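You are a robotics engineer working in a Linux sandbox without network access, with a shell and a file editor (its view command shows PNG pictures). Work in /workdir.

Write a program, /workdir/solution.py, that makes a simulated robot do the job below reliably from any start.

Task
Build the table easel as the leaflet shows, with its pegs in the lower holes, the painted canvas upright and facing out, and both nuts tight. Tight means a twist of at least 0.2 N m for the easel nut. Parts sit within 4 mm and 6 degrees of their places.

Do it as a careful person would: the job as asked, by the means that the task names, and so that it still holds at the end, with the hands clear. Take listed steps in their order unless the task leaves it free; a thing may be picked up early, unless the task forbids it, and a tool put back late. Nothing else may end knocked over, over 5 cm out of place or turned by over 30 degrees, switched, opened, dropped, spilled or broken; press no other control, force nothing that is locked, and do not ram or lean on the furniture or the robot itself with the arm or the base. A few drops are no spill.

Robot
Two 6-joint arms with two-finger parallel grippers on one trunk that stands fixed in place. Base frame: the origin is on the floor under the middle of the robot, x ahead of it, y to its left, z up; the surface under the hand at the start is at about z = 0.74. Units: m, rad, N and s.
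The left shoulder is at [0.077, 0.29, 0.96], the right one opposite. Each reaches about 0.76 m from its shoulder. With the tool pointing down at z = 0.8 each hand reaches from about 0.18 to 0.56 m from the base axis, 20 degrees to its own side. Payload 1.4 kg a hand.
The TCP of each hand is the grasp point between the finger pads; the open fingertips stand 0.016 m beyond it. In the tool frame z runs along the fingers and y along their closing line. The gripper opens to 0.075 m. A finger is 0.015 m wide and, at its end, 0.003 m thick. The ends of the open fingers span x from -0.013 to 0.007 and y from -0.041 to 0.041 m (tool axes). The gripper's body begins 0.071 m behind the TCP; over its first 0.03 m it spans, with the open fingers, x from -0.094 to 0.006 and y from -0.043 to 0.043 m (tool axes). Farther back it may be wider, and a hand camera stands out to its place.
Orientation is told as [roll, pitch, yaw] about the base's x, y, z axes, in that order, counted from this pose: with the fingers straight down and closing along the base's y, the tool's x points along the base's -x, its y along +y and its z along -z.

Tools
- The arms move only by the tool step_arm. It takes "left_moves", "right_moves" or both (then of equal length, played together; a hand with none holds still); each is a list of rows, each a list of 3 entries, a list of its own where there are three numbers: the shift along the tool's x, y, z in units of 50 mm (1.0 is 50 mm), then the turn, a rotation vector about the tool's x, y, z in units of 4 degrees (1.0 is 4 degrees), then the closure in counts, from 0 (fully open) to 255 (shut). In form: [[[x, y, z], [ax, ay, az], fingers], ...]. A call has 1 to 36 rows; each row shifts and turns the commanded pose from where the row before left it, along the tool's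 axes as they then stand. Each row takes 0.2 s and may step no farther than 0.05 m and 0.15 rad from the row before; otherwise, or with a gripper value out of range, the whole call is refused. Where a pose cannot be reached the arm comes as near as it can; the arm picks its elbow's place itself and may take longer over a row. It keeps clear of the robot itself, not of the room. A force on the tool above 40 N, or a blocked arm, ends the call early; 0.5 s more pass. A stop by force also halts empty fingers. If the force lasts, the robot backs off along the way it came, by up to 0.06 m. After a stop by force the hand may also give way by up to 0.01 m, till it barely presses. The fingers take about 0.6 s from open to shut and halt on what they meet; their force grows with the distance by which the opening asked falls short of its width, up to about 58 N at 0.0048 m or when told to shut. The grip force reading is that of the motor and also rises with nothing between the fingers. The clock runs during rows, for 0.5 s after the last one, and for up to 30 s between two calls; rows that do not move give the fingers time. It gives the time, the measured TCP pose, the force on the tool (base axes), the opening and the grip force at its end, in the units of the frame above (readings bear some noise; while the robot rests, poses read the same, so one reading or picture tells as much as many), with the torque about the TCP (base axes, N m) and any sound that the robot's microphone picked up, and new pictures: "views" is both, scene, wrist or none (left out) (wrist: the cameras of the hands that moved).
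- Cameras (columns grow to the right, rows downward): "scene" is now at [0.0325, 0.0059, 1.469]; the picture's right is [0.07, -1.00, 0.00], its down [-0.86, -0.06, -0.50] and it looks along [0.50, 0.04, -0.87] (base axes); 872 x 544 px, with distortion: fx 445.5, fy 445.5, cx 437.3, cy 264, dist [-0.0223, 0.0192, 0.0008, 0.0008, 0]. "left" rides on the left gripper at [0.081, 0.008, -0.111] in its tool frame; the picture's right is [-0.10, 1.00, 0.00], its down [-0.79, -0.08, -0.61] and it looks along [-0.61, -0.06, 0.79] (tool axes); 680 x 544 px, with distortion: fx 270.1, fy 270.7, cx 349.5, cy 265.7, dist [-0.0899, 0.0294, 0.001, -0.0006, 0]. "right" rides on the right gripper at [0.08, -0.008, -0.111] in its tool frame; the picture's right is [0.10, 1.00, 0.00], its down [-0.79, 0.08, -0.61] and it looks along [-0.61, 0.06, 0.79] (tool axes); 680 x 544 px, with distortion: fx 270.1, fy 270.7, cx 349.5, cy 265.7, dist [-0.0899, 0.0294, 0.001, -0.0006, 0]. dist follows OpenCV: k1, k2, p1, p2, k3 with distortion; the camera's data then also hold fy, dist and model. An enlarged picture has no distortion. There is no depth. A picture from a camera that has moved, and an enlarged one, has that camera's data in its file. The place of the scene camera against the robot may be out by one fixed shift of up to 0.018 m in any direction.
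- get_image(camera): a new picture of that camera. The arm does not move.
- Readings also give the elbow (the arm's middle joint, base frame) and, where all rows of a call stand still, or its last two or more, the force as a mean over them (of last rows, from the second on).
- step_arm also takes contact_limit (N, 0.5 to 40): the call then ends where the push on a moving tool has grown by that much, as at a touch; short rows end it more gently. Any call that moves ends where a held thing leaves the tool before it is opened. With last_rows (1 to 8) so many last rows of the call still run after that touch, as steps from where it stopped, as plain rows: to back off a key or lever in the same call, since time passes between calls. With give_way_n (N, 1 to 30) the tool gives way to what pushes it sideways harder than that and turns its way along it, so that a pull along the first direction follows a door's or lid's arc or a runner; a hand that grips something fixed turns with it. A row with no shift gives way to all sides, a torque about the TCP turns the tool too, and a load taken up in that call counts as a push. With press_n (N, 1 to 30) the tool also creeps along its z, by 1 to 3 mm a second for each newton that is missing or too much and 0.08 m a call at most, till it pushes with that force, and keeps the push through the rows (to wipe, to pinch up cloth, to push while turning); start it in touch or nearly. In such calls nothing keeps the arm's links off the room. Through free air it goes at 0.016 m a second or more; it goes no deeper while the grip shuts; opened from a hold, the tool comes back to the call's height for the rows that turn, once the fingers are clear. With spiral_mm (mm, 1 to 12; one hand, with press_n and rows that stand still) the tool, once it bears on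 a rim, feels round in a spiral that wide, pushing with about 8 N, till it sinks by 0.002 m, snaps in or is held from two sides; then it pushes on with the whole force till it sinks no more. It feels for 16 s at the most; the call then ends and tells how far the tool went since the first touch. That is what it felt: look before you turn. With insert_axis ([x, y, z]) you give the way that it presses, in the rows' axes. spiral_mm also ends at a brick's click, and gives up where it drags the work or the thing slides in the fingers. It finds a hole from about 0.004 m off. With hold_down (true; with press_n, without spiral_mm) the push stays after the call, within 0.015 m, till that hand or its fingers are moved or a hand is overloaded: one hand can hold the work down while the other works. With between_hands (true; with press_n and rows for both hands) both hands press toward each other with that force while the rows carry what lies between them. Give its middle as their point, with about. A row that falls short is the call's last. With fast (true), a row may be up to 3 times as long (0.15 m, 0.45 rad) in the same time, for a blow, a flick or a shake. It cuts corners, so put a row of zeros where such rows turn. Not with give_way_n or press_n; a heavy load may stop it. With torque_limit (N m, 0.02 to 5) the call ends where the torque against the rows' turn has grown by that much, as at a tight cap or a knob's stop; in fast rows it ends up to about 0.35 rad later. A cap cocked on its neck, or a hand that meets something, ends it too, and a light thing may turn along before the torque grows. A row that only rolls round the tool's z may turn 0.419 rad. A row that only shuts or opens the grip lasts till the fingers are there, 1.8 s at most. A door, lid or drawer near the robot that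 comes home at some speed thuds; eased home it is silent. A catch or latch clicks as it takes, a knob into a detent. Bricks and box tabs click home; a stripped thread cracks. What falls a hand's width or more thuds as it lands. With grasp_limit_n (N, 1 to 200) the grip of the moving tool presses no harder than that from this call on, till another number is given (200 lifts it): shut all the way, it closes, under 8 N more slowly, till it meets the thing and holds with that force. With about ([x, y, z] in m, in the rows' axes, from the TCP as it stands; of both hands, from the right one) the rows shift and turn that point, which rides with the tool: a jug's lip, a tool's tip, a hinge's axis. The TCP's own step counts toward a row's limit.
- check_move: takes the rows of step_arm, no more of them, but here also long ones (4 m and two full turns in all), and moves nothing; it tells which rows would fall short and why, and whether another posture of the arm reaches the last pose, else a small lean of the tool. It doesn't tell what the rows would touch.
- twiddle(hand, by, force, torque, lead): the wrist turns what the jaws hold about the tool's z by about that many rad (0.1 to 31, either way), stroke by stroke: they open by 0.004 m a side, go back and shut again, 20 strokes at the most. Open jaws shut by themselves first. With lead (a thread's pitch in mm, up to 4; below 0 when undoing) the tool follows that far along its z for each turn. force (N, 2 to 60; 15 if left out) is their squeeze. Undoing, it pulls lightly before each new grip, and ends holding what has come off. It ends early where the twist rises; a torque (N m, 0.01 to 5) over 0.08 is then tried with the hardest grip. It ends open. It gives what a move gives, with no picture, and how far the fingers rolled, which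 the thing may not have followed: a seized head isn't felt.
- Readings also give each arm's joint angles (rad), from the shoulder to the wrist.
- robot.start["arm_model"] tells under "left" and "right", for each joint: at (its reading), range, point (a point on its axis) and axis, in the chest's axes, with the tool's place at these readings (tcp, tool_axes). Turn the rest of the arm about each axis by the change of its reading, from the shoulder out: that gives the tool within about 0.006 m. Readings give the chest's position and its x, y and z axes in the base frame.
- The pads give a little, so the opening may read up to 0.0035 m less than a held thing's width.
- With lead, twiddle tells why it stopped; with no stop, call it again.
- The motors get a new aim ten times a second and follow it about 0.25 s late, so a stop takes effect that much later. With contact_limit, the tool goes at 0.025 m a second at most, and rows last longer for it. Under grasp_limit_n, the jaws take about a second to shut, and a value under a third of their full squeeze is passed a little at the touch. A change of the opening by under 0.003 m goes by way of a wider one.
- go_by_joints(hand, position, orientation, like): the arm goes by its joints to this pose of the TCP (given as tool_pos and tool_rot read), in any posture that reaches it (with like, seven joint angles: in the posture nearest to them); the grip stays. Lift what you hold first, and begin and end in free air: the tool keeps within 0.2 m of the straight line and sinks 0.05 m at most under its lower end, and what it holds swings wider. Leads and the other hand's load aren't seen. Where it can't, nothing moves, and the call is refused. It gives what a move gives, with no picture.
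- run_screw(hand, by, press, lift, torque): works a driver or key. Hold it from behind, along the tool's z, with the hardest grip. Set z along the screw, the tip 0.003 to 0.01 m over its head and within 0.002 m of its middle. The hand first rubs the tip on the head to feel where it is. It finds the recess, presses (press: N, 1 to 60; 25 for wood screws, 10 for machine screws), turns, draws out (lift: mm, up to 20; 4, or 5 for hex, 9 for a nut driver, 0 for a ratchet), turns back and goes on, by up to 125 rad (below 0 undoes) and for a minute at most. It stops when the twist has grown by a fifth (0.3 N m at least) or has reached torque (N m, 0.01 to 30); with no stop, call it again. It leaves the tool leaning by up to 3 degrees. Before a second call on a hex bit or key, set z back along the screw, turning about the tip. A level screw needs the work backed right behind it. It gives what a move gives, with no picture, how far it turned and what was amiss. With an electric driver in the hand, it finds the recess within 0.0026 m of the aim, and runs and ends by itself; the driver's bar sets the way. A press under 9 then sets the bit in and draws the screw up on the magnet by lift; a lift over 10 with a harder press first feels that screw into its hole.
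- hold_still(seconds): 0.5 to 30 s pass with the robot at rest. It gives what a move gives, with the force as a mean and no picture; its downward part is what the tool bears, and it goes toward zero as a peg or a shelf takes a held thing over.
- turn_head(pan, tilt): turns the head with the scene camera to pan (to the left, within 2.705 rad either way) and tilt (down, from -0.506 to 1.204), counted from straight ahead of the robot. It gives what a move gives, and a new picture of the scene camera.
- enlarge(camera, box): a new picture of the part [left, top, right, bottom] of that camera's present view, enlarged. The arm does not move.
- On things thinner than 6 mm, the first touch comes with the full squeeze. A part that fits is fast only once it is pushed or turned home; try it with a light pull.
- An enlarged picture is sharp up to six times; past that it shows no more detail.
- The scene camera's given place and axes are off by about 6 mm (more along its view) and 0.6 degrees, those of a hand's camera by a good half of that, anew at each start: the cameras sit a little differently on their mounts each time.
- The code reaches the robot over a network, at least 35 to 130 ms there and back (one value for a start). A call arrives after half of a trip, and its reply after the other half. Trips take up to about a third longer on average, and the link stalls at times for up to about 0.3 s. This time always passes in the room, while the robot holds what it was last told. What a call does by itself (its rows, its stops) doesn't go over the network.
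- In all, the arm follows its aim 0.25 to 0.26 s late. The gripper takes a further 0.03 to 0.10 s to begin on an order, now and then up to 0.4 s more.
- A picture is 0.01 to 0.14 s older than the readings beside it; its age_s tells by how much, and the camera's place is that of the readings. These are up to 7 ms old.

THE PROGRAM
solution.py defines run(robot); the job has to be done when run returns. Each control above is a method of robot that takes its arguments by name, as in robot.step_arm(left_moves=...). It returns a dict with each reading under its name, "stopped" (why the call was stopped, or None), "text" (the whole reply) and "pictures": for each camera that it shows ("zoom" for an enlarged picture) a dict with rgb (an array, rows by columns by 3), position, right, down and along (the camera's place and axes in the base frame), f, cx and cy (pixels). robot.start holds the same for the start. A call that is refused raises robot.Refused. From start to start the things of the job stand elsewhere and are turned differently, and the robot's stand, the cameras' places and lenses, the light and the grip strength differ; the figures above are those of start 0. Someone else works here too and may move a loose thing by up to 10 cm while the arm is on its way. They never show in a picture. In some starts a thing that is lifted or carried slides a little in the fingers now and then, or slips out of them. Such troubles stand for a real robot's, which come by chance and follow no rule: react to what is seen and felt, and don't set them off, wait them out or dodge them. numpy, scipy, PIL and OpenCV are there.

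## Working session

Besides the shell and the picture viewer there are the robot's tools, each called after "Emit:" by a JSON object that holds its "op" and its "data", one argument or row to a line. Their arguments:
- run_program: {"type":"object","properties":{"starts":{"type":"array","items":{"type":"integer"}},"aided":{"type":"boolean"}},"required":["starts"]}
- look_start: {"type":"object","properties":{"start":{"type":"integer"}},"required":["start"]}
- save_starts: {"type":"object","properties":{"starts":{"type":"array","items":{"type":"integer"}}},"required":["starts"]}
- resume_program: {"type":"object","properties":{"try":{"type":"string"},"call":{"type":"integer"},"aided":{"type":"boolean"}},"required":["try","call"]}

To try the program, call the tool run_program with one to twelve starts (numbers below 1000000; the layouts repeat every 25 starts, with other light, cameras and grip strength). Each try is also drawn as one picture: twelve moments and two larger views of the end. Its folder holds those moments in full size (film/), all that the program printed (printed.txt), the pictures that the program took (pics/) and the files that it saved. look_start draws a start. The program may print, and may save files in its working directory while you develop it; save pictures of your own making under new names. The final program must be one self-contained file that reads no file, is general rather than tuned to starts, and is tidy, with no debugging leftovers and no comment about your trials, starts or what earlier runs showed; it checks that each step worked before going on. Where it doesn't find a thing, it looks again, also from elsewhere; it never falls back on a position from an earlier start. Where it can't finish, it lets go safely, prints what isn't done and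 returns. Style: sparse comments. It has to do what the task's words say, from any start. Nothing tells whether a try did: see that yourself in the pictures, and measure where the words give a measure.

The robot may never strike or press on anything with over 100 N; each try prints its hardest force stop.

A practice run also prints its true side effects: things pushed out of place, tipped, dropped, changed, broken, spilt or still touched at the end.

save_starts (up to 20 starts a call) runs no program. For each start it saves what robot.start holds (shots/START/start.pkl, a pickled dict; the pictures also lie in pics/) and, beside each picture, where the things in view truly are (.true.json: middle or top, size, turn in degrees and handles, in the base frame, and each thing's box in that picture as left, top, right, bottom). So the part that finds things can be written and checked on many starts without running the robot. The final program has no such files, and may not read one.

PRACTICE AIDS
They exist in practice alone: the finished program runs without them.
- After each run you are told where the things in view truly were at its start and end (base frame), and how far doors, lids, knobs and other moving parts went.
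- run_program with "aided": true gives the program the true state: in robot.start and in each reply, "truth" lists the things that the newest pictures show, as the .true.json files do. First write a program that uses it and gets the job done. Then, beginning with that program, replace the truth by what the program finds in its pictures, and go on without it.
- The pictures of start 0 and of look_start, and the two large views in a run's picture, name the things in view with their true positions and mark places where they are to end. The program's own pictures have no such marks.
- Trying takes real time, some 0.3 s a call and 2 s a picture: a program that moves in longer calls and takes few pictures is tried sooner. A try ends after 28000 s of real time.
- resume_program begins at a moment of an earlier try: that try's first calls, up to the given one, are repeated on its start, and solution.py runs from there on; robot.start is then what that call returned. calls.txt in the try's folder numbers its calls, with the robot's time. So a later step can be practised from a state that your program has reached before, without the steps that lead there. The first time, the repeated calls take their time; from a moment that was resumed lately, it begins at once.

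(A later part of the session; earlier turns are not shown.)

View /workdir/pics/s.png

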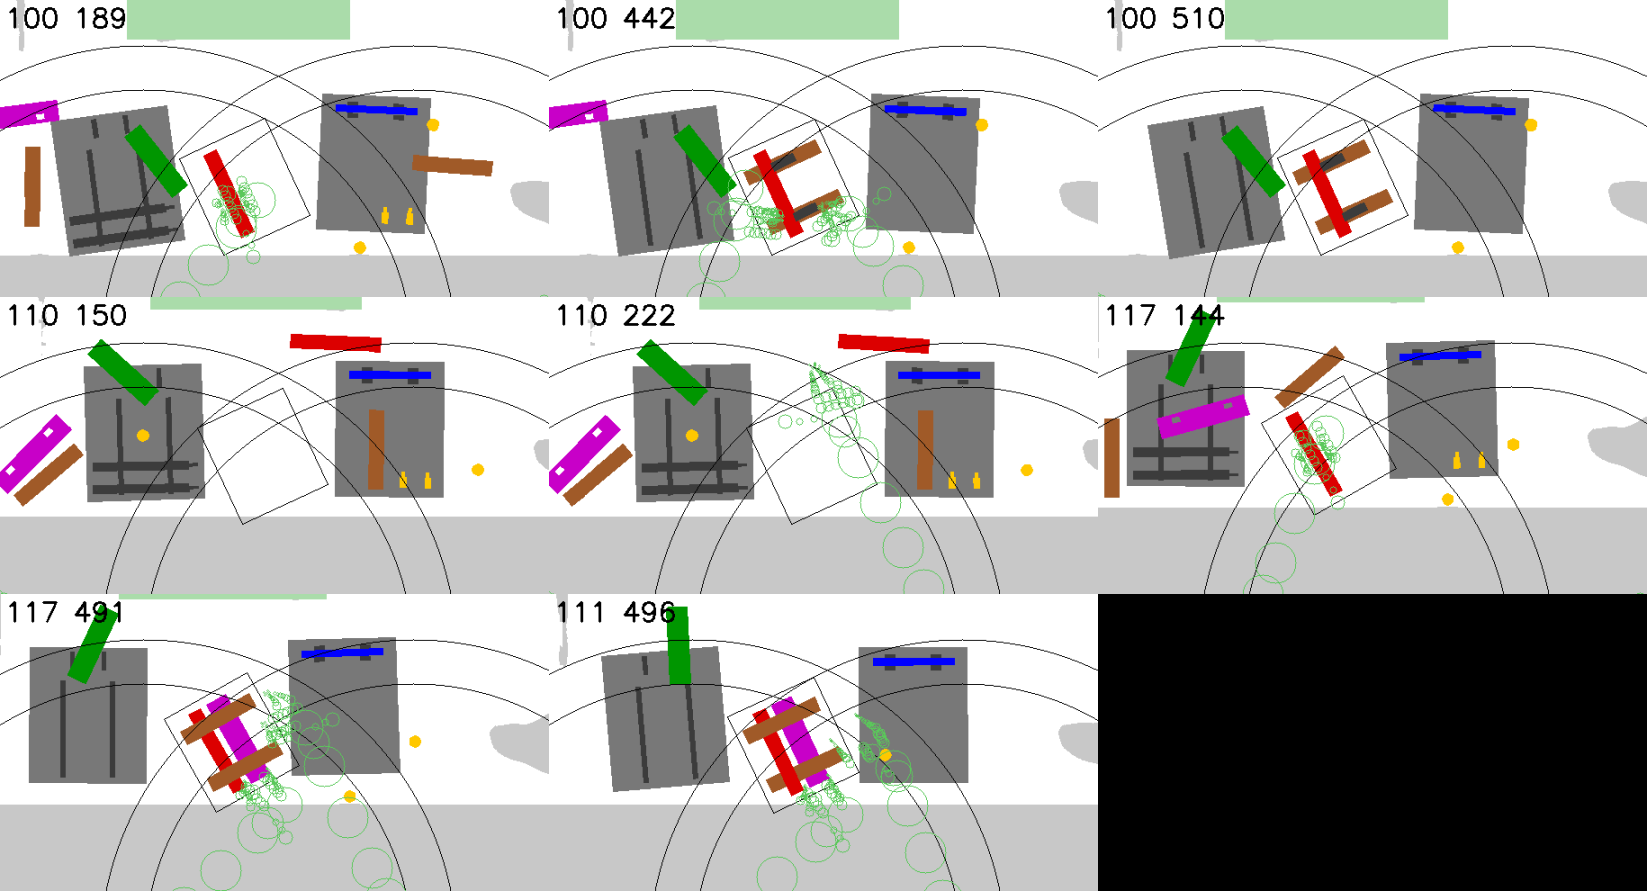

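```bash
cd /workdir/dev; wc -l *.py | tail -40; cat ../solution.py; python -m pyflakes kin.py geom.py parts.py body.py belief.py vision.py find.py arm.py bench.py plan.py handle.py job.py 2>&1 | grep -v "import \*\|may be undefined" | head -30
```

```text
   259 arm.py
   127 belief.py
   179 bench.py
    85 body.py
    43 build.py
    13 ck.py
    50 dims.py
    21 dims2.py
    33 e1.py
    29 exp.py
    33 explore.py
    51 fake.py
   135 find.py
   159 geom.py
   400 handle.py
    63 harness.py
   704 job.py
   160 kin.py
    43 mock.py
    23 parts.py
   560 plan.py
    20 rp.py
     6 sh.py
     5 sub.py
    10 t1.py
     5 t2.py
    15 truth.py
    38 util.py
   266 vision.py
   289 vision_old.py
  3824 total
import sys;sys.path.insert(0,'/workdir/dev')
from harness import *
def run(robot): start(robot)
python3.13: No module named pyflakes
```

```bash
cd /workdir/dev; cat job.py
```

```text
import contextlib
from handle import *


PLAYS = {'foot': adjoint(mm(0, 60.8)) @ spread((0.3, 0.3, 0.1), (0.1, 0.1, 1)) @ adjoint(mm(0, 60.8)).T,
         'upright': spread(0.6, (1.3, 1.3, 1.5)), 'peg': spread(1, (3, 0.1, 3)), 'ledge': spread(1, 2), 'canvas': spread(3, 2),
         'head': spread(2, (6, 2, 2)), 'nut': spread(2, 2)}
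TIPPING = adjoint(mm(y=-6)) @ spread(0.2, (4.5, 0, 0)) @ adjoint(mm(y=-6)).T
FIRST_TURN = 1.4
TRIES = 0.00062 * np.array([(0, 0)] + [math.sqrt(k) * rz(2.4 * k)[:2, 0] for k in range(11)])


class Job(Handler):
    """Builds the easel, slot by slot."""

    pressing = slot = threaded = None
    troubles = 0

    def prepare(self):
        for arm in self.arms:
            T = self.parking(arm)
            self.call('go_by_joints', hand=arm.name, position=T[:3, 3].tolist(), orientation=euler_of(T))
            arm.command = ik(arm.side, T)
        self.survey()
        self.mark('surveyed')
        for arm in self.arms:
            self.calibrate(arm)
            self.park(arm)
        self.hunt(('rail', 'foot', 'ledge'), 3)
        self.site = self.choose_site()
        self.note('site', self.site[:3, 3], yaw_of(self.site))
        self.mark('prepared')

    def report(self, trouble):
        print('Trouble: %s.' % trouble)

    def mark(self, name):
        pass

    def shift_aside(self, part, endings, worth=NEVER):
        """Puts a part where it is easier to take, if there is a way that is worth it; tells whether it did."""
        starts = self.starts(part)
        found = self.stopover(part, starts, endings)
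        if not found and part in self.blockers(self.easel):
            found = self.stopover(part, starts, {(arm, grasp): grasp.cost for arm in self.arms for grasp in GRASPS[part.kind]})
        if found and found[0] < worth:
            arm, grasp, W = found[1:]
            self.note('aside', part.kind, arm.name, found[0], grasp.slant, W[:3, 3], yaw_of(W))
            self.take(arm, part, grasp)
            self.put_down(arm, W)
        elif worth == NEVER and len(starts) < 20 and (found := self.drag_way(part)):
            self.drag(part, found)
        else:
            return False
        self.mark('aside')
        return True

    def lay_aside(self, arm):
        """Puts the held part down for a new grasp; the canvas, which cannot be put down, goes to the other hand."""
        part = arm.held
        starts, endings = {(arm, self.present_grasp(arm)): 0}, self.endings(self.slot_for(part), self.easel)
        found = (self.meeting if part.kind == 'canvas' else self.stopover)(part, starts, endings)
        if part.kind == 'canvas' and not found:
            found = self.meeting(part, starts, {(self.other(arm), grasp): 3 * grasp.cost for grasp in GRASPS['canvas']})
        if found:
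            (self.hand_over if part.kind == 'canvas' else self.put_down)(arm, *found[3:])
        return bool(found)

    def make_room(self, slot):
        """Clears the site, and brings near what will be out of reach once the easel stands; tells whether it moved a part."""
        blockers = [t for t in self.blockers(self.easel) if t.kind != slot.kind]
        far = [t for t in self.loose() if t.kind not in ('canvas', slot.kind) and self.moves[t.kind] < 3
               and not self.behind_canvas(t) and len(self.starts(t, None, 3, self.to_come(t))) < 3]
        for part in blockers + far:
            if self.moves[part.kind] < 7 and self.shift_aside(part, self.endings(self.slot_for(part), self.easel)):
                self.moves[part.kind] += 1
                return True
        return False

    def behind_canvas(self, part):
        return part.kind in ('head', 'nut') and any(np.linalg.norm((part.middle - c.middle)[:2]) < 0.13 for c in self.loose('canvas'))

    def fetch(self, slot):
        """Brings a part for the slot into a hand, in a grasp that can put it in."""
        for turn in range(6):
            if not self.loose(slot.kind):
                self.review()
                self.hunt([slot.kind])
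            parts = [p for p in self.blockers(self.easel) if p.kind == slot.kind == 'foot'] or self.loose(slot.kind)
            parts.sort(key=lambda p: -len(self.starts(p, None, 8)))
            if not parts:
                raise Trouble('the %s is not to be found' % slot.kind)
            endings = self.endings(slot, self.easel, [t for t in self.loose() if t.kind != slot.kind]) or self.endings(slot, self.easel)
            choices = [(cost + endings[arm, grasp.final], part, arm, grasp) for part in parts
                       for (arm, grasp), cost in self.holds(part.kind, part.world, endings, [part]).items()]
            cost, part, arm, grasp = min(choices, key=lambda c: c[0], default=(NEVER, None, None, None))
            worth = cost - 3 * turn
            if slot.kind == 'canvas':
                if turn < 4 and (way := self.draw_way(parts[0], endings)):
                    self.draw_near(parts[0], *way)
                    continue
                found = self.meeting(parts[0], self.starts(parts[0]), endings)
                if found and found[0] + 0.7 < cost:
                    self.note('fetch', 'meeting', found[1].name, found[0] + 3, cost, found[4][:3, 3])
                    self.take(found[1], parts[0], found[2])
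                    self.lay_aside(found[1])
                    return self.carrier()
            elif worth > min(endings.values(), default=0) + 2 and any(self.shift_aside(p, endings, worth) for p in parts):
                continue
            if part:
                self.note('fetch', part.kind, arm.name, cost, len(choices), grasp.T[:3, 3], grasp.T[:3, 2])
                self.take(arm, part, grasp)
                return arm
            self.unsure = True
            break
        raise Trouble('no grasp was found for the %s' % slot.kind)

    def turned(self, arm, slot):
        """Gives the held part the axes of the best of the turns in which it can go into its slot."""
        room = Room(arm, self.built_before(slot, self.easel))
        self.belief.turn(arm.held, inv(slot.best_turn(room, self.easel, inv(arm.held.T), arm.width + 0.01)))

    def lay_rail(self, arm, slot):
        part = arm.held
        self.put_down(arm, self.site)
        slot.part = part
        self.belief.insist(part, None, pose(rz(yaw_of(part.world)), (*part.world[:2, 3], TABLE)), spread((300, 300, 0.2), (0.1, 0.1, 300)))

    def guide(self, slot, base=None, tilt=0.):
        """How the held part is led in: by its key, or tilted, by its hole for one of two bases."""
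        self.slot, self.base, self.tilt = slot, base, pose(ry(tilt))
        self.key = slot.key if base is None else shift((inv(slot.T) @ base.T)[0, 3]) @ slot.key

    def aim(self, out=0., aside=(0, 0)):
        """The pose for the key on the parts that it goes on, drawn out by some way."""
        slot = self.slot
        K = slot.T @ self.key @ shift(z=out)
        if len(slot.on) == 1:
            return slot.on[0].part.world @ inv(slot.on[0].T) @ K @ shift(*aside)
        ends = {s: s.part.world @ shift(z=(inv(s.T) @ K)[2, 3]) for s in slot.on}
        a, b = ends.values()
        x = unit(a[:3, 3] - b[:3, 3])
        y = unit(np.cross(a[:3, 2] + b[:3, 2], x))
        return pose(np.array([x, y, np.cross(x, y)]).T, ends.get(self.base, (a + b) / 2)[:3, 3]) @ shift(*aside)

    def tool_at(self, arm, out=0., aside=(0, 0)):
        return self.aim(out, aside) @ self.tilt @ inv(arm.held.T @ self.key)

    def miss(self, arm):
        """How the held part's key lies to its way in: aside, still to go, and turned."""
        K = arm.held.world @ self.key @ inv(self.tilt)
        out = offset(self.aim(), K)[2]
        return offset(self.aim(out), K) + np.r_[0, 0, out, 0, 0, 0]

    def confine(self):
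        """Holds the belief about the uprights within the play of their sockets."""
        T, play = FLOOR @ mm(z=0.7) @ pose(rx(-0.012)), PLAYS['upright']
        for upright, foot in [(s.part, s.on[0].part) for s in self.slots[3:5] if s.part]:
            beyond = (np.abs(offset(T, inv(foot.world) @ upright.world)) > 2.2 * np.sqrt(np.diag(play))).any()
            if beyond or (np.diag(self.belief.doubt(upright, foot)) > 1.3 * np.diag(play)).any():
                self.note('confine', offset(T, inv(foot.world) @ upright.world), np.sqrt(np.diag(self.belief.doubt(upright, foot))))
                self.belief.loosen(upright, beyond * play)
                self.belief.insist(upright, foot, T, play)

    def shaken(self, size=1.):
        """Takes in that the easel may have slid on the table, and its uprights rocked in their sockets."""
        self.confine()
        self.belief.loosen(self.slots[0].part, spread((size, size, 0), (0, 0, 0.6 * size)))
        for slot in self.slots:
            if slot.part and slot.kind == 'upright':
                self.belief.loosen(slot.part, spread(0.05, np.array([0.25, 0.4, 0.3]) * size + (size > 1) * 0.5), slot.part.world @ mm(z=14))

    def relocate(self):
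        """Finds the easel again after it may have been pushed some way."""
        self.belief.loosen(self.slots[0].part, spread((10, 10, 0), (0, 0, 5)))
        built = [s.part for s in self.slots if s.part]
        good = self.look(None, [built], apply(self.easel, (0, -0.04, 0.06)), 0.4)[0].good
        self.note('relocate', good, self.easel[:3, 3], yaw_of(self.easel))
        return good

    def beside(self, arm, poses):
        """The room that is left for the other arm while this one goes through some poses."""
        swept = [arm.balls(q) for q in (arm.solve(T, -1) for T in [arm.T] + poses) if q is not None]
        swept += [moved(T, self.load(arm)) + (0, 0, 0, 0.008) for T in poses if arm.held]
        return Room(self.other(arm), self.solids(), np.vstack(swept))

    def steady(self, room, feet, grasps):
        """Holds the easel down by a foot: in a grip, or under shut fingers."""
        arm, options = room.arm, [(foot, g) for foot in feet for g in grasps]
        rise = shift(z=0.005 * (grasps is PRESSES))
        costs = [room.cost(rise @ foot.world @ g.T, g.open) + g.cost for foot, g in options]
        for k in np.argsort(costs)[:30]:
            foot, grasp = options[k]
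            above = room.way_out(rise @ foot.world @ grasp.T, grasp.open) if costs[k] < NEVER else None
            if above is not None and self.room(arm).route(arm.q, arm.solve(above), arm.opening) is not None:
                break
        else:
            return False
        self.note('steady', arm.name, costs[k], grasp.T[:3, 3], grasp.T[:3, 2])
        self.go(arm, arm.solve(above), grasp.open + 0.004)
        self.glance(arm, foot)
        self.pressing, T = arm, foot.world @ grasp.T
        if grasp.width:
            self.surround(arm, foot, grasp, T, above)
            arm.grip(0)
            T = arm.T
        else:
            arm.line(shift(z=0.006) @ T)
            arm.settle(shift(z=0.004) @ T, 1.5, 1, 2)
        arm.push([T] * 2, -2.5 * EZ, FINGERTIP)
        arm.push([T] * 2, -8 * EZ, FINGERTIP)
        self.note('presses', offset(T, arm.T), arm.force, arm.opening)
        return True

    def unsteady(self):
        arm, self.pressing = self.pressing, None
        if arm:
            arm.push([arm.T] * 2, 0 * EZ, FINGERTIP)
            if arm.opening > 0.02:
                arm.grip(arm.opening + 0.014)
            arm.line(shift(z=0.005) @ arm.T, free=False)
            self.back_off(arm, arm.opening)

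    def observers(self, arm, out):
        """The cameras that are to watch a part go in; the other hand comes to help where its view adds much."""
        poses, self.hold = [self.tool_at(arm, z) for z in np.linspace(out, 0, 3 + int(out / 0.025))], inv(arm.held.T)
        other, room = self.other(arm), self.beside(arm, poses + self.stroke(0, -FIRST_TURN, out) * (self.slot.kind == 'nut'))
        if self.slot.kind == 'peg' and self.steady(room, [self.slot.on[0].on[0].part], PRESSES):
            return [arm, None, other]
        weights = np.array([1, 1, 0.2, 0.02 ** 2, 0.02 ** 2, 0.02 ** 2])
        q = self.vantage(other, [arm.held] + [s.part for s in self.slot.on], self.aim(out), self.slot.span, weights, room)
        if q is None or self.room(other).route(other.q, q, WIDEST) is None:
            return [arm, None]
        self.go(other, q, WIDEST)
        self.glance(other)
        return [arm, None, other]

    def inspect(self, arm, out):
        """Looks at the held part and the parts that it goes on."""
        slot = self.slot
        bases, feet = [s.part for s in slot.on], [slot.on[0].on[0].part] if slot.kind == 'peg' else []
        parts = [arm.held] + feet + bases
        middle = self.aim(out) @ inv(self.key) @ slot.key @ shift(z=min(0, slot.mouth - out) * (out > slot.mouth))
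        missed = self.watch(self.eyes, parts, middle, slot.span)[1] - set(feet)
        self.note('seen', self.miss(arm), len(missed))
        if missed:
            if arm.held in missed and out > slot.mouth:
                self.feel(arm)
            if missed - {arm.held}:
                self.relocate()
            self.watch(self.eyes, parts, middle, slot.span)
        self.confine()
        if not self.shown >= ({self.base.part} if self.base else set(bases)):
            raise Trouble('the %s and its place are not both to be seen' % slot.kind)
        return self.miss(arm)

    def align(self, arm, out, within=1.):
        """Looks and corrects till the held part is on its way in, some way out."""
        for _ in range(4):
            miss = self.inspect(arm, out)
            if np.abs(miss[:2]).max() * 1000 < within and np.abs(miss[3:]).max() < 0.02:
                return
            arm.settle(self.tool_at(arm, out), (within / 2, within / 2, 1.5), 0.5, 2, arm.held.T @ self.key)

    def shove(self, arm, out, force, wiggle=0.):
        """Moves the held part along its way in and pushes, rocking it by wiggle degrees; gives how far it still has to go."""
        key, goal, start = arm.held.T @ self.key, self.aim(out) @ self.tilt, self.miss(arm)[2]
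        poses = [self.aim(z) @ self.tilt for z in np.linspace(start, out, int(abs(start - out) / 0.005) + 2)[1:]] + [goal] * 2
        if wiggle:
            sway = [math.radians(wiggle) * np.array([math.cos(t), math.sin(t), 0.6 * math.sin(1.5 * t)]) for t in np.arange(10) * 1.2]
            poses += [goal @ pose(rot(v)) for v in sway] + [goal] * 2
        arm.push([K @ inv(key) for K in poses], -force * goal[:3, 2], key[:3, 3])
        self.note('shove', out * 1000, force, wiggle, self.miss(arm), arm.force)
        return self.miss(arm)[2]

    def touching(self, arm):
        """Takes in that the held part's key bears on the rim of its hole."""
        part, base, M = arm.held, self.slot.on[0].part, adjoint(self.key)
        W = part.world @ self.key @ shift(z=self.slot.mouth - self.miss(arm)[2]) @ inv(self.key)
        self.belief.insist(part, base, inv(base.world) @ W, M @ spread((300, 300, 1), 300) @ M.T)

    def enter(self, arm, depth=0.0055, above=0.003):
        """Tries the part at the mouth, a little elsewhere each time, till it goes in."""
< truncated lines 284-400 >
...1
        return [self.aim(out - sink * k / n) @ pose(rz(start + (end - start) * k / n)) @ self.hold for k in range(1, n + 1)]

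    def angle(self, arm):
        return (yaw_of(inv(self.aim()) @ arm.T @ inv(self.hold)) - 1) % -(2 * np.pi) + 1

    def height(self, nut, eyes):
        """How far a nut is seen to stand above the head rail."""
        head = self.slots[9].part
        self.shaken(0.7)
        self.belief.loosen(head, spread((0.1, 0.1, 0.02), (0.3, 0.05, 0.2)), self.aim())
        self.belief.loosen(nut, spread((0.1, 0.1, 0.8), (0.3, 0.3, 0)))
        seen, missed = self.watch(eyes, [nut, head, self.slot.on[0].part], nut.world, 0.07)
        if missed:
            self.relocate()
            self.belief.loosen(head, TIPPING)
            seen, missed = self.watch(eyes, [nut, head, self.slot.on[0].part], nut.world, 0.07)
        self.note('height', (inv(head.world) @ nut.world)[:3, 3] * 1000, offset(self.aim(), nut.world)[:3] * 1000, len(seen), len(missed))
        return (inv(head.world) @ nut.world)[2, 3] - head.shape.high[2] if seen >= {nut, head} else None

    def holds_on(self, arm):
        """Pulls lightly at the nut, and tells whether the head rail's end comes along with it."""
        nut, head, upright = arm.held, self.slots[9].part, self.slot.on[0].part
        angle, low = self.angle(arm), min(self.miss(arm)[2], self.slot.mouth)
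        for pull in (0.0055, 0.0075, 0.0095):
            arm.line(self.stroke(angle, angle, low + pull)[0], 0.015, False)
            if self.miss(arm)[2] > low + 0.0035:
                break
        undo, heights = self.belief.snapshot(), []
        for eye in filter(None, self.eyes):
            upright.T = upright.T @ mm(z=2)
            self.belief.loosen(upright, spread((0.3, 0.3, 3), 0.4))
            self.belief.loosen(head, spread((0.7, 0.7, 0.1), (1, 1.6, 0.6)), self.aim())
            self.belief.loosen(head, TIPPING)
            if self.watch([eye], [nut, head], nut.world, 0.08)[0] == {nut, head}:
                heights.append((inv(head.world) @ nut.world)[2, 3] - head.shape.high[2])
            undo()
            eye.refresh()
        self.note('pulled', pull, self.miss(arm), np.array(heights) * 1000)
        return bool(heights) and np.mean(heights) < self.slot.mouth + 0.0008

    def leave_nut(self, arm):
        """Lets a nut that holds on its stud sink back, and opens the fingers."""
        nut, angle = arm.held, self.angle(arm)
        arm.push(self.stroke(angle, angle, self.slot.mouth - 0.0008) * 4, -1.5 * self.aim()[:3, 2], nut.T[:3, 3])
        self.belief.attach(nut, self.slot.on[0].part)
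        arm.held, self.threaded = None, nut
        arm.grip(0.037)

    def lay_nut(self, arm, slot):
        """Sets the nut on its stud and turns it, till a light pull shows that the thread has taken."""
        nut, mouth, room = arm.held, slot.mouth, Room(arm, self.built_before(slot, self.easel))
        self.belief.attach(self.slots[9].part, slot.on[0].part)
        for aside in 0.6 * TRIES[1:]:
            arm.line(self.tool_at(arm, mouth + 0.005), 0.03)
            self.shaken(0.7)
            self.align(arm, mouth + 0.005, 0.9)
            self.hold = inv(nut.T)
            free = [room.cost(T, 0.036) < NEVER for T in self.stroke(0, -FIRST_TURN, mouth)]
            span = max(0.4, FIRST_TURN * (free + [False]).index(False) / len(free) - 0.05)
            arm.settle(self.tool_at(arm, mouth + 0.002, aside), (0.4, 0.4, 1.5), 0.5, 4, nut.T)
            arm.line(self.tool_at(arm, mouth - 0.001, aside), 0.015, False)
            out = self.shove(arm, mouth - 0.0005, 1.5)
            if out < mouth - 0.003:
                continue
            arm.push(self.stroke(0, -span, out, 0.0005), -1.5 * self.aim()[:3, 2], nut.T[:3, 3])
            if self.holds_on(arm):
                self.leave_nut(arm)
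                return self.mark('started')
            arm.follow(arm.path(self.stroke(-span, 0, mouth + 0.005)))
        raise Trouble('the nut does not take the thread')

    def regrip(self, arm, nut, angle, force):
        """Opens, turns the hand back around the nut and grips it again; gives the nut's height."""
        for _ in range(3):
            arm.grip(0.037)
            out = max(0, offset(self.aim(), nut.world)[2])
            arm.follow(arm.path(self.stroke(self.angle(arm), angle, out)))
            height = self.height(nut, [arm])
            goal = self.stroke(angle, angle, offset(self.aim(), nut.world)[2])[0]
            for within, tries in ((1.2, 2), (2.5, 3)):
                arm.settle(goal, within, within, tries, inv(self.hold))
            arm.grip(0, force)
            if 0.021 < arm.opening < 0.029:
                return height
        if height is None:
            self.threaded, self.unsure = None, True
            self.forget(nut)
        raise Trouble('the fingers missed the nut')

    def run_down(self, arm, nut, span):
        for _ in range(int(4 + 55 / span)):
            height = self.regrip(arm, nut, 0, 28)
            path = arm.path(self.stroke(0, -span, offset(self.aim(), nut.world)[2], 0.00017 * span))
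            arm.anchor()
            stopped = arm.send(arm.aims(path)[0], torque_limit=0.12)['stopped']
            nut.T = nut.T @ shift(z=0.00017 * self.angle(arm))
            self.note('stroke', self.angle(arm), arm.opening)
            if stopped and (height or 0) < 0.0015:
                return
        raise Trouble('the nut does not come down')

    def twist(self, arm, goal):
        """Turns the gripped nut on in small steps; tells whether it has come to stand the twist."""
        axis, out = self.aim()[:3, 2], offset(self.aim(), arm.T @ inv(self.hold))[2]
        felt = [0.1, 0.1]
        while np.mean(felt[-2:]) < goal and self.angle(arm) > -0.65 and len(felt) < 24:
            poses = self.stroke(self.angle(arm), self.angle(arm) - 0.045, out) * 3
            reply = arm.push(poses, 0 * EZ, (0, 0, 0), (0.06 - np.mean(felt[-2:])) * axis)
            felt.append(np.array(reply[arm.name + '_moment']) @ axis)
            self.note('twist', felt[-1], math.degrees(self.angle(arm)), arm.force, (inv(self.aim()) @ arm.T @ inv(self.hold))[:3, 3] * 1000)
        return np.mean(felt[-2:]) >= goal

    def tighten(self, arm, nut):
        arm.grip(0.037)
        room = self.beside(arm, self.stroke(self.angle(arm), 0, 0) + self.stroke(0, -0.8, 0))
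        if not any(self.steady(room, [s.part for s in self.slots[1:3]], grasps) for grasps in (GRASPS['foot'], PRESSES)):
            raise Trouble('the easel cannot be held down')
        for goal in (0.4, 0.4, 0.38, 0.35, 0.33):
            self.regrip(arm, nut, -0.1, 200)
            if self.twist(arm, goal):
                arm.grip(0.037)
                self.back_off(arm, 0.037)
                return self.unsteady()
        raise Trouble('the nut does not get tight')

    def best_hold(self, slot, near):
        """The arm, the tool pose on the nut and the length of stroke that run it down soonest."""
        options = []
        for arm, grasp in itertools.product(self.arms, TWIRLS):
            high, low = slot.arc(Room(arm, self.built_before(slot, self.easel)), self.aim(), grasp.T, 0.036)
            span = min(high - low - 0.15, 3.3)
            if span > 0.6:
                cost = 3 / span + 0.3 * (arm not in near) + 0.3 * grasp.cost + self.failures[arm, 'twirl']
                options.append((cost, arm, pose(rz(high - 0.1)) @ grasp.T, span))
        if not options:
            raise Trouble('the nut is not to be reached')
        best = min(options, key=lambda o: o[0])
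        self.note('twirl', best[1].name, best[3], best[2][2, :3])
        return best[1:]

    def screw(self, slot):
        """Runs down and tightens the nut that has taken its thread."""
        nut = self.threaded
        self.guide(slot)
        near = [a for a in self.arms if gap(a.T, nut.world)[0] < 0.025]
        arm, hold, span = self.best_hold(slot, near)
        for other in near:
            self.park(self.other(other))
            self.back_off(other, 0.037)
        self.hold, self.tried = hold, (arm, 'twirl')
        self.belief.turn(nut, pose(rz(-yaw_of(inv(self.aim()) @ nut.world))))
        self.park(self.other(arm))
        out = offset(self.aim(), nut.world)[2]
        above = Room(arm, self.solids()).way_out(self.stroke(-span / 2, -span / 2, out)[0], 0.037, far=0.03)
        self.go(arm, arm.path([self.stroke(-span / 2, -span / 2, out + 0.016)[0] if above is None else above])[0], 0.037)
        self.glance(arm, nut)
        self.belief.loosen(self.slots[9].part, TIPPING)
        self.height(nut, [arm])
        arm.line(self.stroke(-span / 2, -span / 2, offset(self.aim(), nut.world)[2])[0])
        self.run_down(arm, nut, span)
        self.mark('seated')
        self.tighten(arm, nut)
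        slot.part, self.threaded = nut, None

    def carrier(self):
        return next((a for a in self.arms if a.held), None)

    def fill(self, slot):
        if self.carrier() and self.carrier().held.kind != slot.kind:
            if not self.lay_aside(self.carrier()):
                raise Trouble('there is no place to put the %s down' % self.carrier().held.kind)
        if not (self.carrier() or self.threaded):
            if self.unsure:
                return self.review()
            if slot.kind in ('rail', 'foot') and self.make_room(slot):
                return
            self.turned(self.fetch(slot), slot)
            self.mark('holds ' + slot.kind)
        arm = self.carrier()
        if arm:
            if slot.on and self.slot is not slot:
                self.present(arm, slot)
            getattr(self, 'lay_' + slot.kind)(arm, slot)
        if self.threaded:
            self.screw(slot)
        elif slot.on:
            self.release(arm, slot)
        self.slot, self.tried, self.troubles = None, None, 0
        self.mark('done ' + slot.kind)

    def withdraw(self, arm):
        """Draws the held part back out along its way in; a nut that has taken its thread stays."""
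        out, miss = self.slot.shifts[0][:3, 3] @ self.slot.key[:3, 2], self.miss(arm)
        if miss[2] > out - 0.003 or np.abs(miss[:2]).max() > 0.03:
            return
        if self.slot.kind != 'nut':
            self.shove(arm, out, -0.5)
        elif miss[2] < self.slot.mouth + 0.005 and self.holds_on(arm):
            self.leave_nut(arm)
        else:
            arm.line(shift(*self.aim()[:3, 2] * 0.015) @ arm.T)

    def reaches(self, arm):
        """Whether the held part can go in as it lies in the fingers."""
        slot = self.slot_for(arm.held)
        return all(arm.solve(self.easel @ slot.T @ s @ inv(arm.held.T), 0) is not None for s in slot.shifts + [SAME])

    def recover(self, again):
        """Frees both hands after a trouble. A part that has given trouble again is put down for a new grasp."""
        if self.tried:
            self.failures[self.tried] += 0.7
        for arm in self.arms:
            arm.grip(0, 200 if arm.held.kind == 'canvas' else 45) if arm.held else arm.anchor()
            if arm.held and not arm.holding():
                self.note('dropped', arm.held.kind, arm.T[:3, 3])
                lost, arm.held, self.unsure = arm.held, None, True
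                self.forget(lost)
        if (arm := self.carrier()) and self.slot:
            if not self.pressing:
                with contextlib.suppress(Trouble):
                    self.park(self.other(arm))
            self.withdraw(arm)
        arm, self.slot = self.carrier(), None
        self.unsteady()
        for idle in self.arms:
            if idle is not arm and self.room(idle).gap(idle.q, idle.opening) < 0.006:
                idle.grip(idle.opening + 0.012)
                self.back_off(idle, idle.opening)
        if self.slots[0].part:
            self.park(self.other(arm) if arm else self.arms[1])
            self.shaken(3)
            self.relocate()
        if arm and (again or not self.reaches(arm)):
            self.lay_aside(arm)

    def build(self):
        if self.site is None:
            self.prepare()
        mend = False
        while slot := next((s for s in self.slots if s.part is None), None):
            try:
                if mend:
                    mend = False
                    self.recover(self.troubles % 2 == 0)
                    self.mark('recovered')
                self.fill(slot)
            except Trouble as trouble:
                self.report(trouble)
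                self.note('TROUBLE', trouble)
                self.mark('trouble')
                self.troubles += 1
                mend = True
                if self.troubles > 7:
                    raise
        for arm in self.arms:
            self.park(arm)
        self.mark('finished')

    def astray(self):
        """The parts that a last look does not show in their places."""
        self.shaken()
        self.relocate()
        built = [s.part for s in self.slots]
        fits = self.look(None, [[part] for part in built], apply(self.easel, (0, 0, 0.12)), 0.42)
        return [part.kind for part, fit in zip(built, fits) if fit.count > 40 and fit.quality < 0.4]

    def set_down(self, arm):
        """Puts the held part wherever it can rest."""
        part = arm.held
        places = [(0, self.boards[1].world @ CANVAS_STAND)] if part.kind == 'canvas' else self.places(part, True)
        for _, W in sorted(places, key=lambda p: -p[0]):
            if self.holds(part.kind, W, [(arm, self.present_grasp(arm))], [part]):
                return self.put_down(arm, W)

    def lower(self, arm):
        """Takes the held part straight down onto the table, till it touches, and lets go of it."""
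        if arm.held.middle[0] < self.edge + 0.08:
            with contextlib.suppress(Trouble):
                self.go(arm, arm.solve(pose(DOWN, (0.42, 0.3 * arm.side, 1.02))))
        arm.anchor()
        path = [arm.solve(shift(z=-z) @ arm.T, -1) for z in np.arange(0.004, 0.3, 0.004)]
        arm.send(arm.aims(list(itertools.takewhile(lambda q: q is not None, path)) or [arm.q])[0], contact_limit=6)
        self.let_go(arm)

    def give_up(self):
        """Leaves nothing in the hands, and takes them away."""
        self.deadline = NEVER
        steps = [lambda arm: self.recover(False) if arm is self.arms[0] else None,
                 lambda arm: arm.held and not self.slot and self.set_down(arm), lambda arm: arm.held and self.lower(arm), self.park]
        for step, arm in itertools.product(steps, self.arms):
                step(arm)


def run(robot):
    job = Job(robot)
    try:
        job.build()
        astray = job.astray()
    except Exception as trouble:
        job.give_up()
        print('Stopped, as %s. Not done: %s.' % (trouble, ', '.join(s.kind for s in job.slots if s.part is None) or 'the last look'))
    else:
        print('Not seen in place: %s.' % ', '.join(astray) if astray else 'The easel is built.')
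```

```bash
cd /workdir/dev; sed -n 280,402p job.py
```

```text
        self.belief.insist(part, base, inv(base.world) @ W, M @ spread((300, 300, 1), 300) @ M.T)

    def enter(self, arm, depth=0.0055, above=0.003):
        """Tries the part at the mouth, a little elsewhere each time, till it goes in."""
        mouth, level = self.slot.mouth, self.slot.kind == 'peg'
        for k, aside in enumerate(TRIES * (1 + 0.4 * min(self.troubles, 2))):
            arm.line(self.tool_at(arm, mouth + above, aside), 0.03, False)
            if k % 3 == 0:
                self.shaken(0.5 * (k > 0))
                self.align(arm, mouth + above)
            arm.settle(self.tool_at(arm, mouth + above, aside), (0.4, 0.4, 1.5), 0.5, 4, arm.held.T @ self.key)
            self.note('settle', self.miss(arm))
            arm.line(self.tool_at(arm, mouth - depth, aside), 0.015, False)
            self.note('peck', self.miss(arm))
            if self.miss(arm)[2] > mouth - 0.0035:
                self.shove(arm, mouth - depth, 2.5 if self.pressing else 1.2, 0.7)
            entered = self.miss(arm)[2] < mouth - 0.003
            if level:
                self.shaken(1.5)
                if not entered:
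                    self.touching(arm)
                miss = self.inspect(arm, mouth)
                entered = entered and miss[2] < mouth - 0.003 and np.abs(miss[:2]).max() < 0.002
            if entered:
                return
        raise Trouble('the %s does not go in' % self.slot.kind)

    def home(self, arm, force):
        """Pushes a part that has entered all the way in."""
        while (stage := self.miss(arm)[2] - 0.025) > 0.008:
            if self.shove(arm, stage, 0.5) > stage + 0.006 and self.shove(arm, stage, force, 1) > stage + 0.006:
                raise Trouble('the %s sticks on its way' % self.slot.kind)
        left = self.shove(arm, 0, min(1, force / 2))
        for share, wiggle in ((0.5, 0), (1, 1), (1, 2)):
            if left > 0.0012:
                left = self.shove(arm, 0, share * force, wiggle)
        if left > 0.003:
            raise Trouble('the %s does not go home' % self.slot.kind)

    def present(self, arm, slot):
        """Carries the held part to just before its slot, and sets the cameras on it."""
        self.guide(slot)
        self.go(arm, arm.path([self.aim() @ inv(slot.key) @ slot.shifts[0] @ inv(arm.held.T)])[0])
        self.shaken()
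        self.shown.clear()
        self.feel(arm)
        self.glance(arm, arm.held)
        self.eyes = self.observers(arm, slot.mouth + 0.003)
        self.mark('over ' + slot.kind)

    def release(self, arm, slot):
        """Lets go of a part in its slot and checks that it sits there; if not, grips it again to push it home."""
        part, parent = arm.held, slot.on[0] if slot.kind in ('upright', 'peg') else self.slots[0]
        for last in (False, False, True):
            grasp = self.present_grasp(arm)
            self.shove(arm, 0, 0)
            self.let_go(arm, 0.008)
            self.shaken()
            self.belief.attach(part, parent.part)
            if slot.kind == 'upright':
                part.T = part.T @ mm(z=14) @ pose(rx(-0.018)) @ mm(z=-14)
            if slot.kind == 'head':
                self.belief.loosen(part, TIPPING)
            fit = self.glance(arm, part).get(part)
            if not (fit and fit.good):
                self.belief.loosen(part, spread(3, 3), part.world @ shift(*part.shape.centre))
                if not self.watch([arm, None], [part] + [s.part for s in slot.on], part.world, 1.3 * slot.span)[0] >= {part}:
                    self.belief.attach(part, None)
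                    self.unsure = True
                    raise Trouble('the %s has not stayed in its place' % part.kind)
            place = self.aim() @ inv(self.key)
            miss = offset(place, part.world)
            self.note('placed', miss)
            if last or (np.abs(miss[:3]).max() < 0.0024 and np.abs(miss[3:] * (0.45 if part.kind == 'head' else 1, part.kind != 'peg', 1)).max() < 0.08):
                break
            self.seize(arm, part, grasp)
            self.lay_canvas(arm, slot) if slot.kind == 'canvas' else self.home(arm, 5)
        self.unsteady()
        slot.part = part
        self.belief.insist(part, parent.part, inv(parent.part.world) @ place, PLAYS[slot.kind])

    def lay_foot(self, arm, slot):
        self.enter(arm)
        self.home(arm, 4)

    lay_upright = lay_foot

    def lay_peg(self, arm, slot):
        self.enter(arm)
        for force, wiggle, near in ((0.5, 0, 0.001), (2, 1, 0.001), (3, 2, 0.002), (4, 2, 0.003)):
            self.shove(arm, -0.001, force, wiggle)
            self.shaken(1.5)
            miss = self.inspect(arm, slot.mouth)
            if np.abs(miss[:2]).max() > 0.003:
                break
            if miss[2] < near:
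                return
        raise Trouble('the peg does not go home')

    def lay_ledge(self, arm, slot):
        """Tilted a little, it takes the upright far from the hand first, and then leads that one along."""
        hand = inv(arm.held.T)[0, 3]
        far, near = sorted(slot.on, key=lambda s: s.T[0, 3] * hand)
        for base in (far, near):
            self.guide(slot, base, math.copysign(TILT, far.T[0, 3]))
            self.enter(arm, above=0.003 if base is far else 0.002)
        self.guide(slot)
        self.home(arm, 2.5)

    lay_head = lay_ledge

    def lay_canvas(self, arm, slot):
        arm.line(self.tool_at(arm, 0.013, (0, -0.004)))
        self.inspect(arm, 0.013)
        arm.settle(self.tool_at(arm, 0.013, (0, -0.003)), (1.5, 1, 1.5), 0.7, 3, arm.held.T)
        arm.line(self.tool_at(arm, 0.003, (0, -0.002)), 0.02, False)
        self.home(arm, 2)

    def stroke(self, start, end, out, sink=0.):
        """Tool poses that turn around a stud from one angle to another."""
        n = int(abs(end - start) / 0.13) + 1
        return [self.aim(out - sink * k / n) @ pose(rz(start + (end - start) * k / n)) @ self.hold for k in range(1, n + 1)]
```

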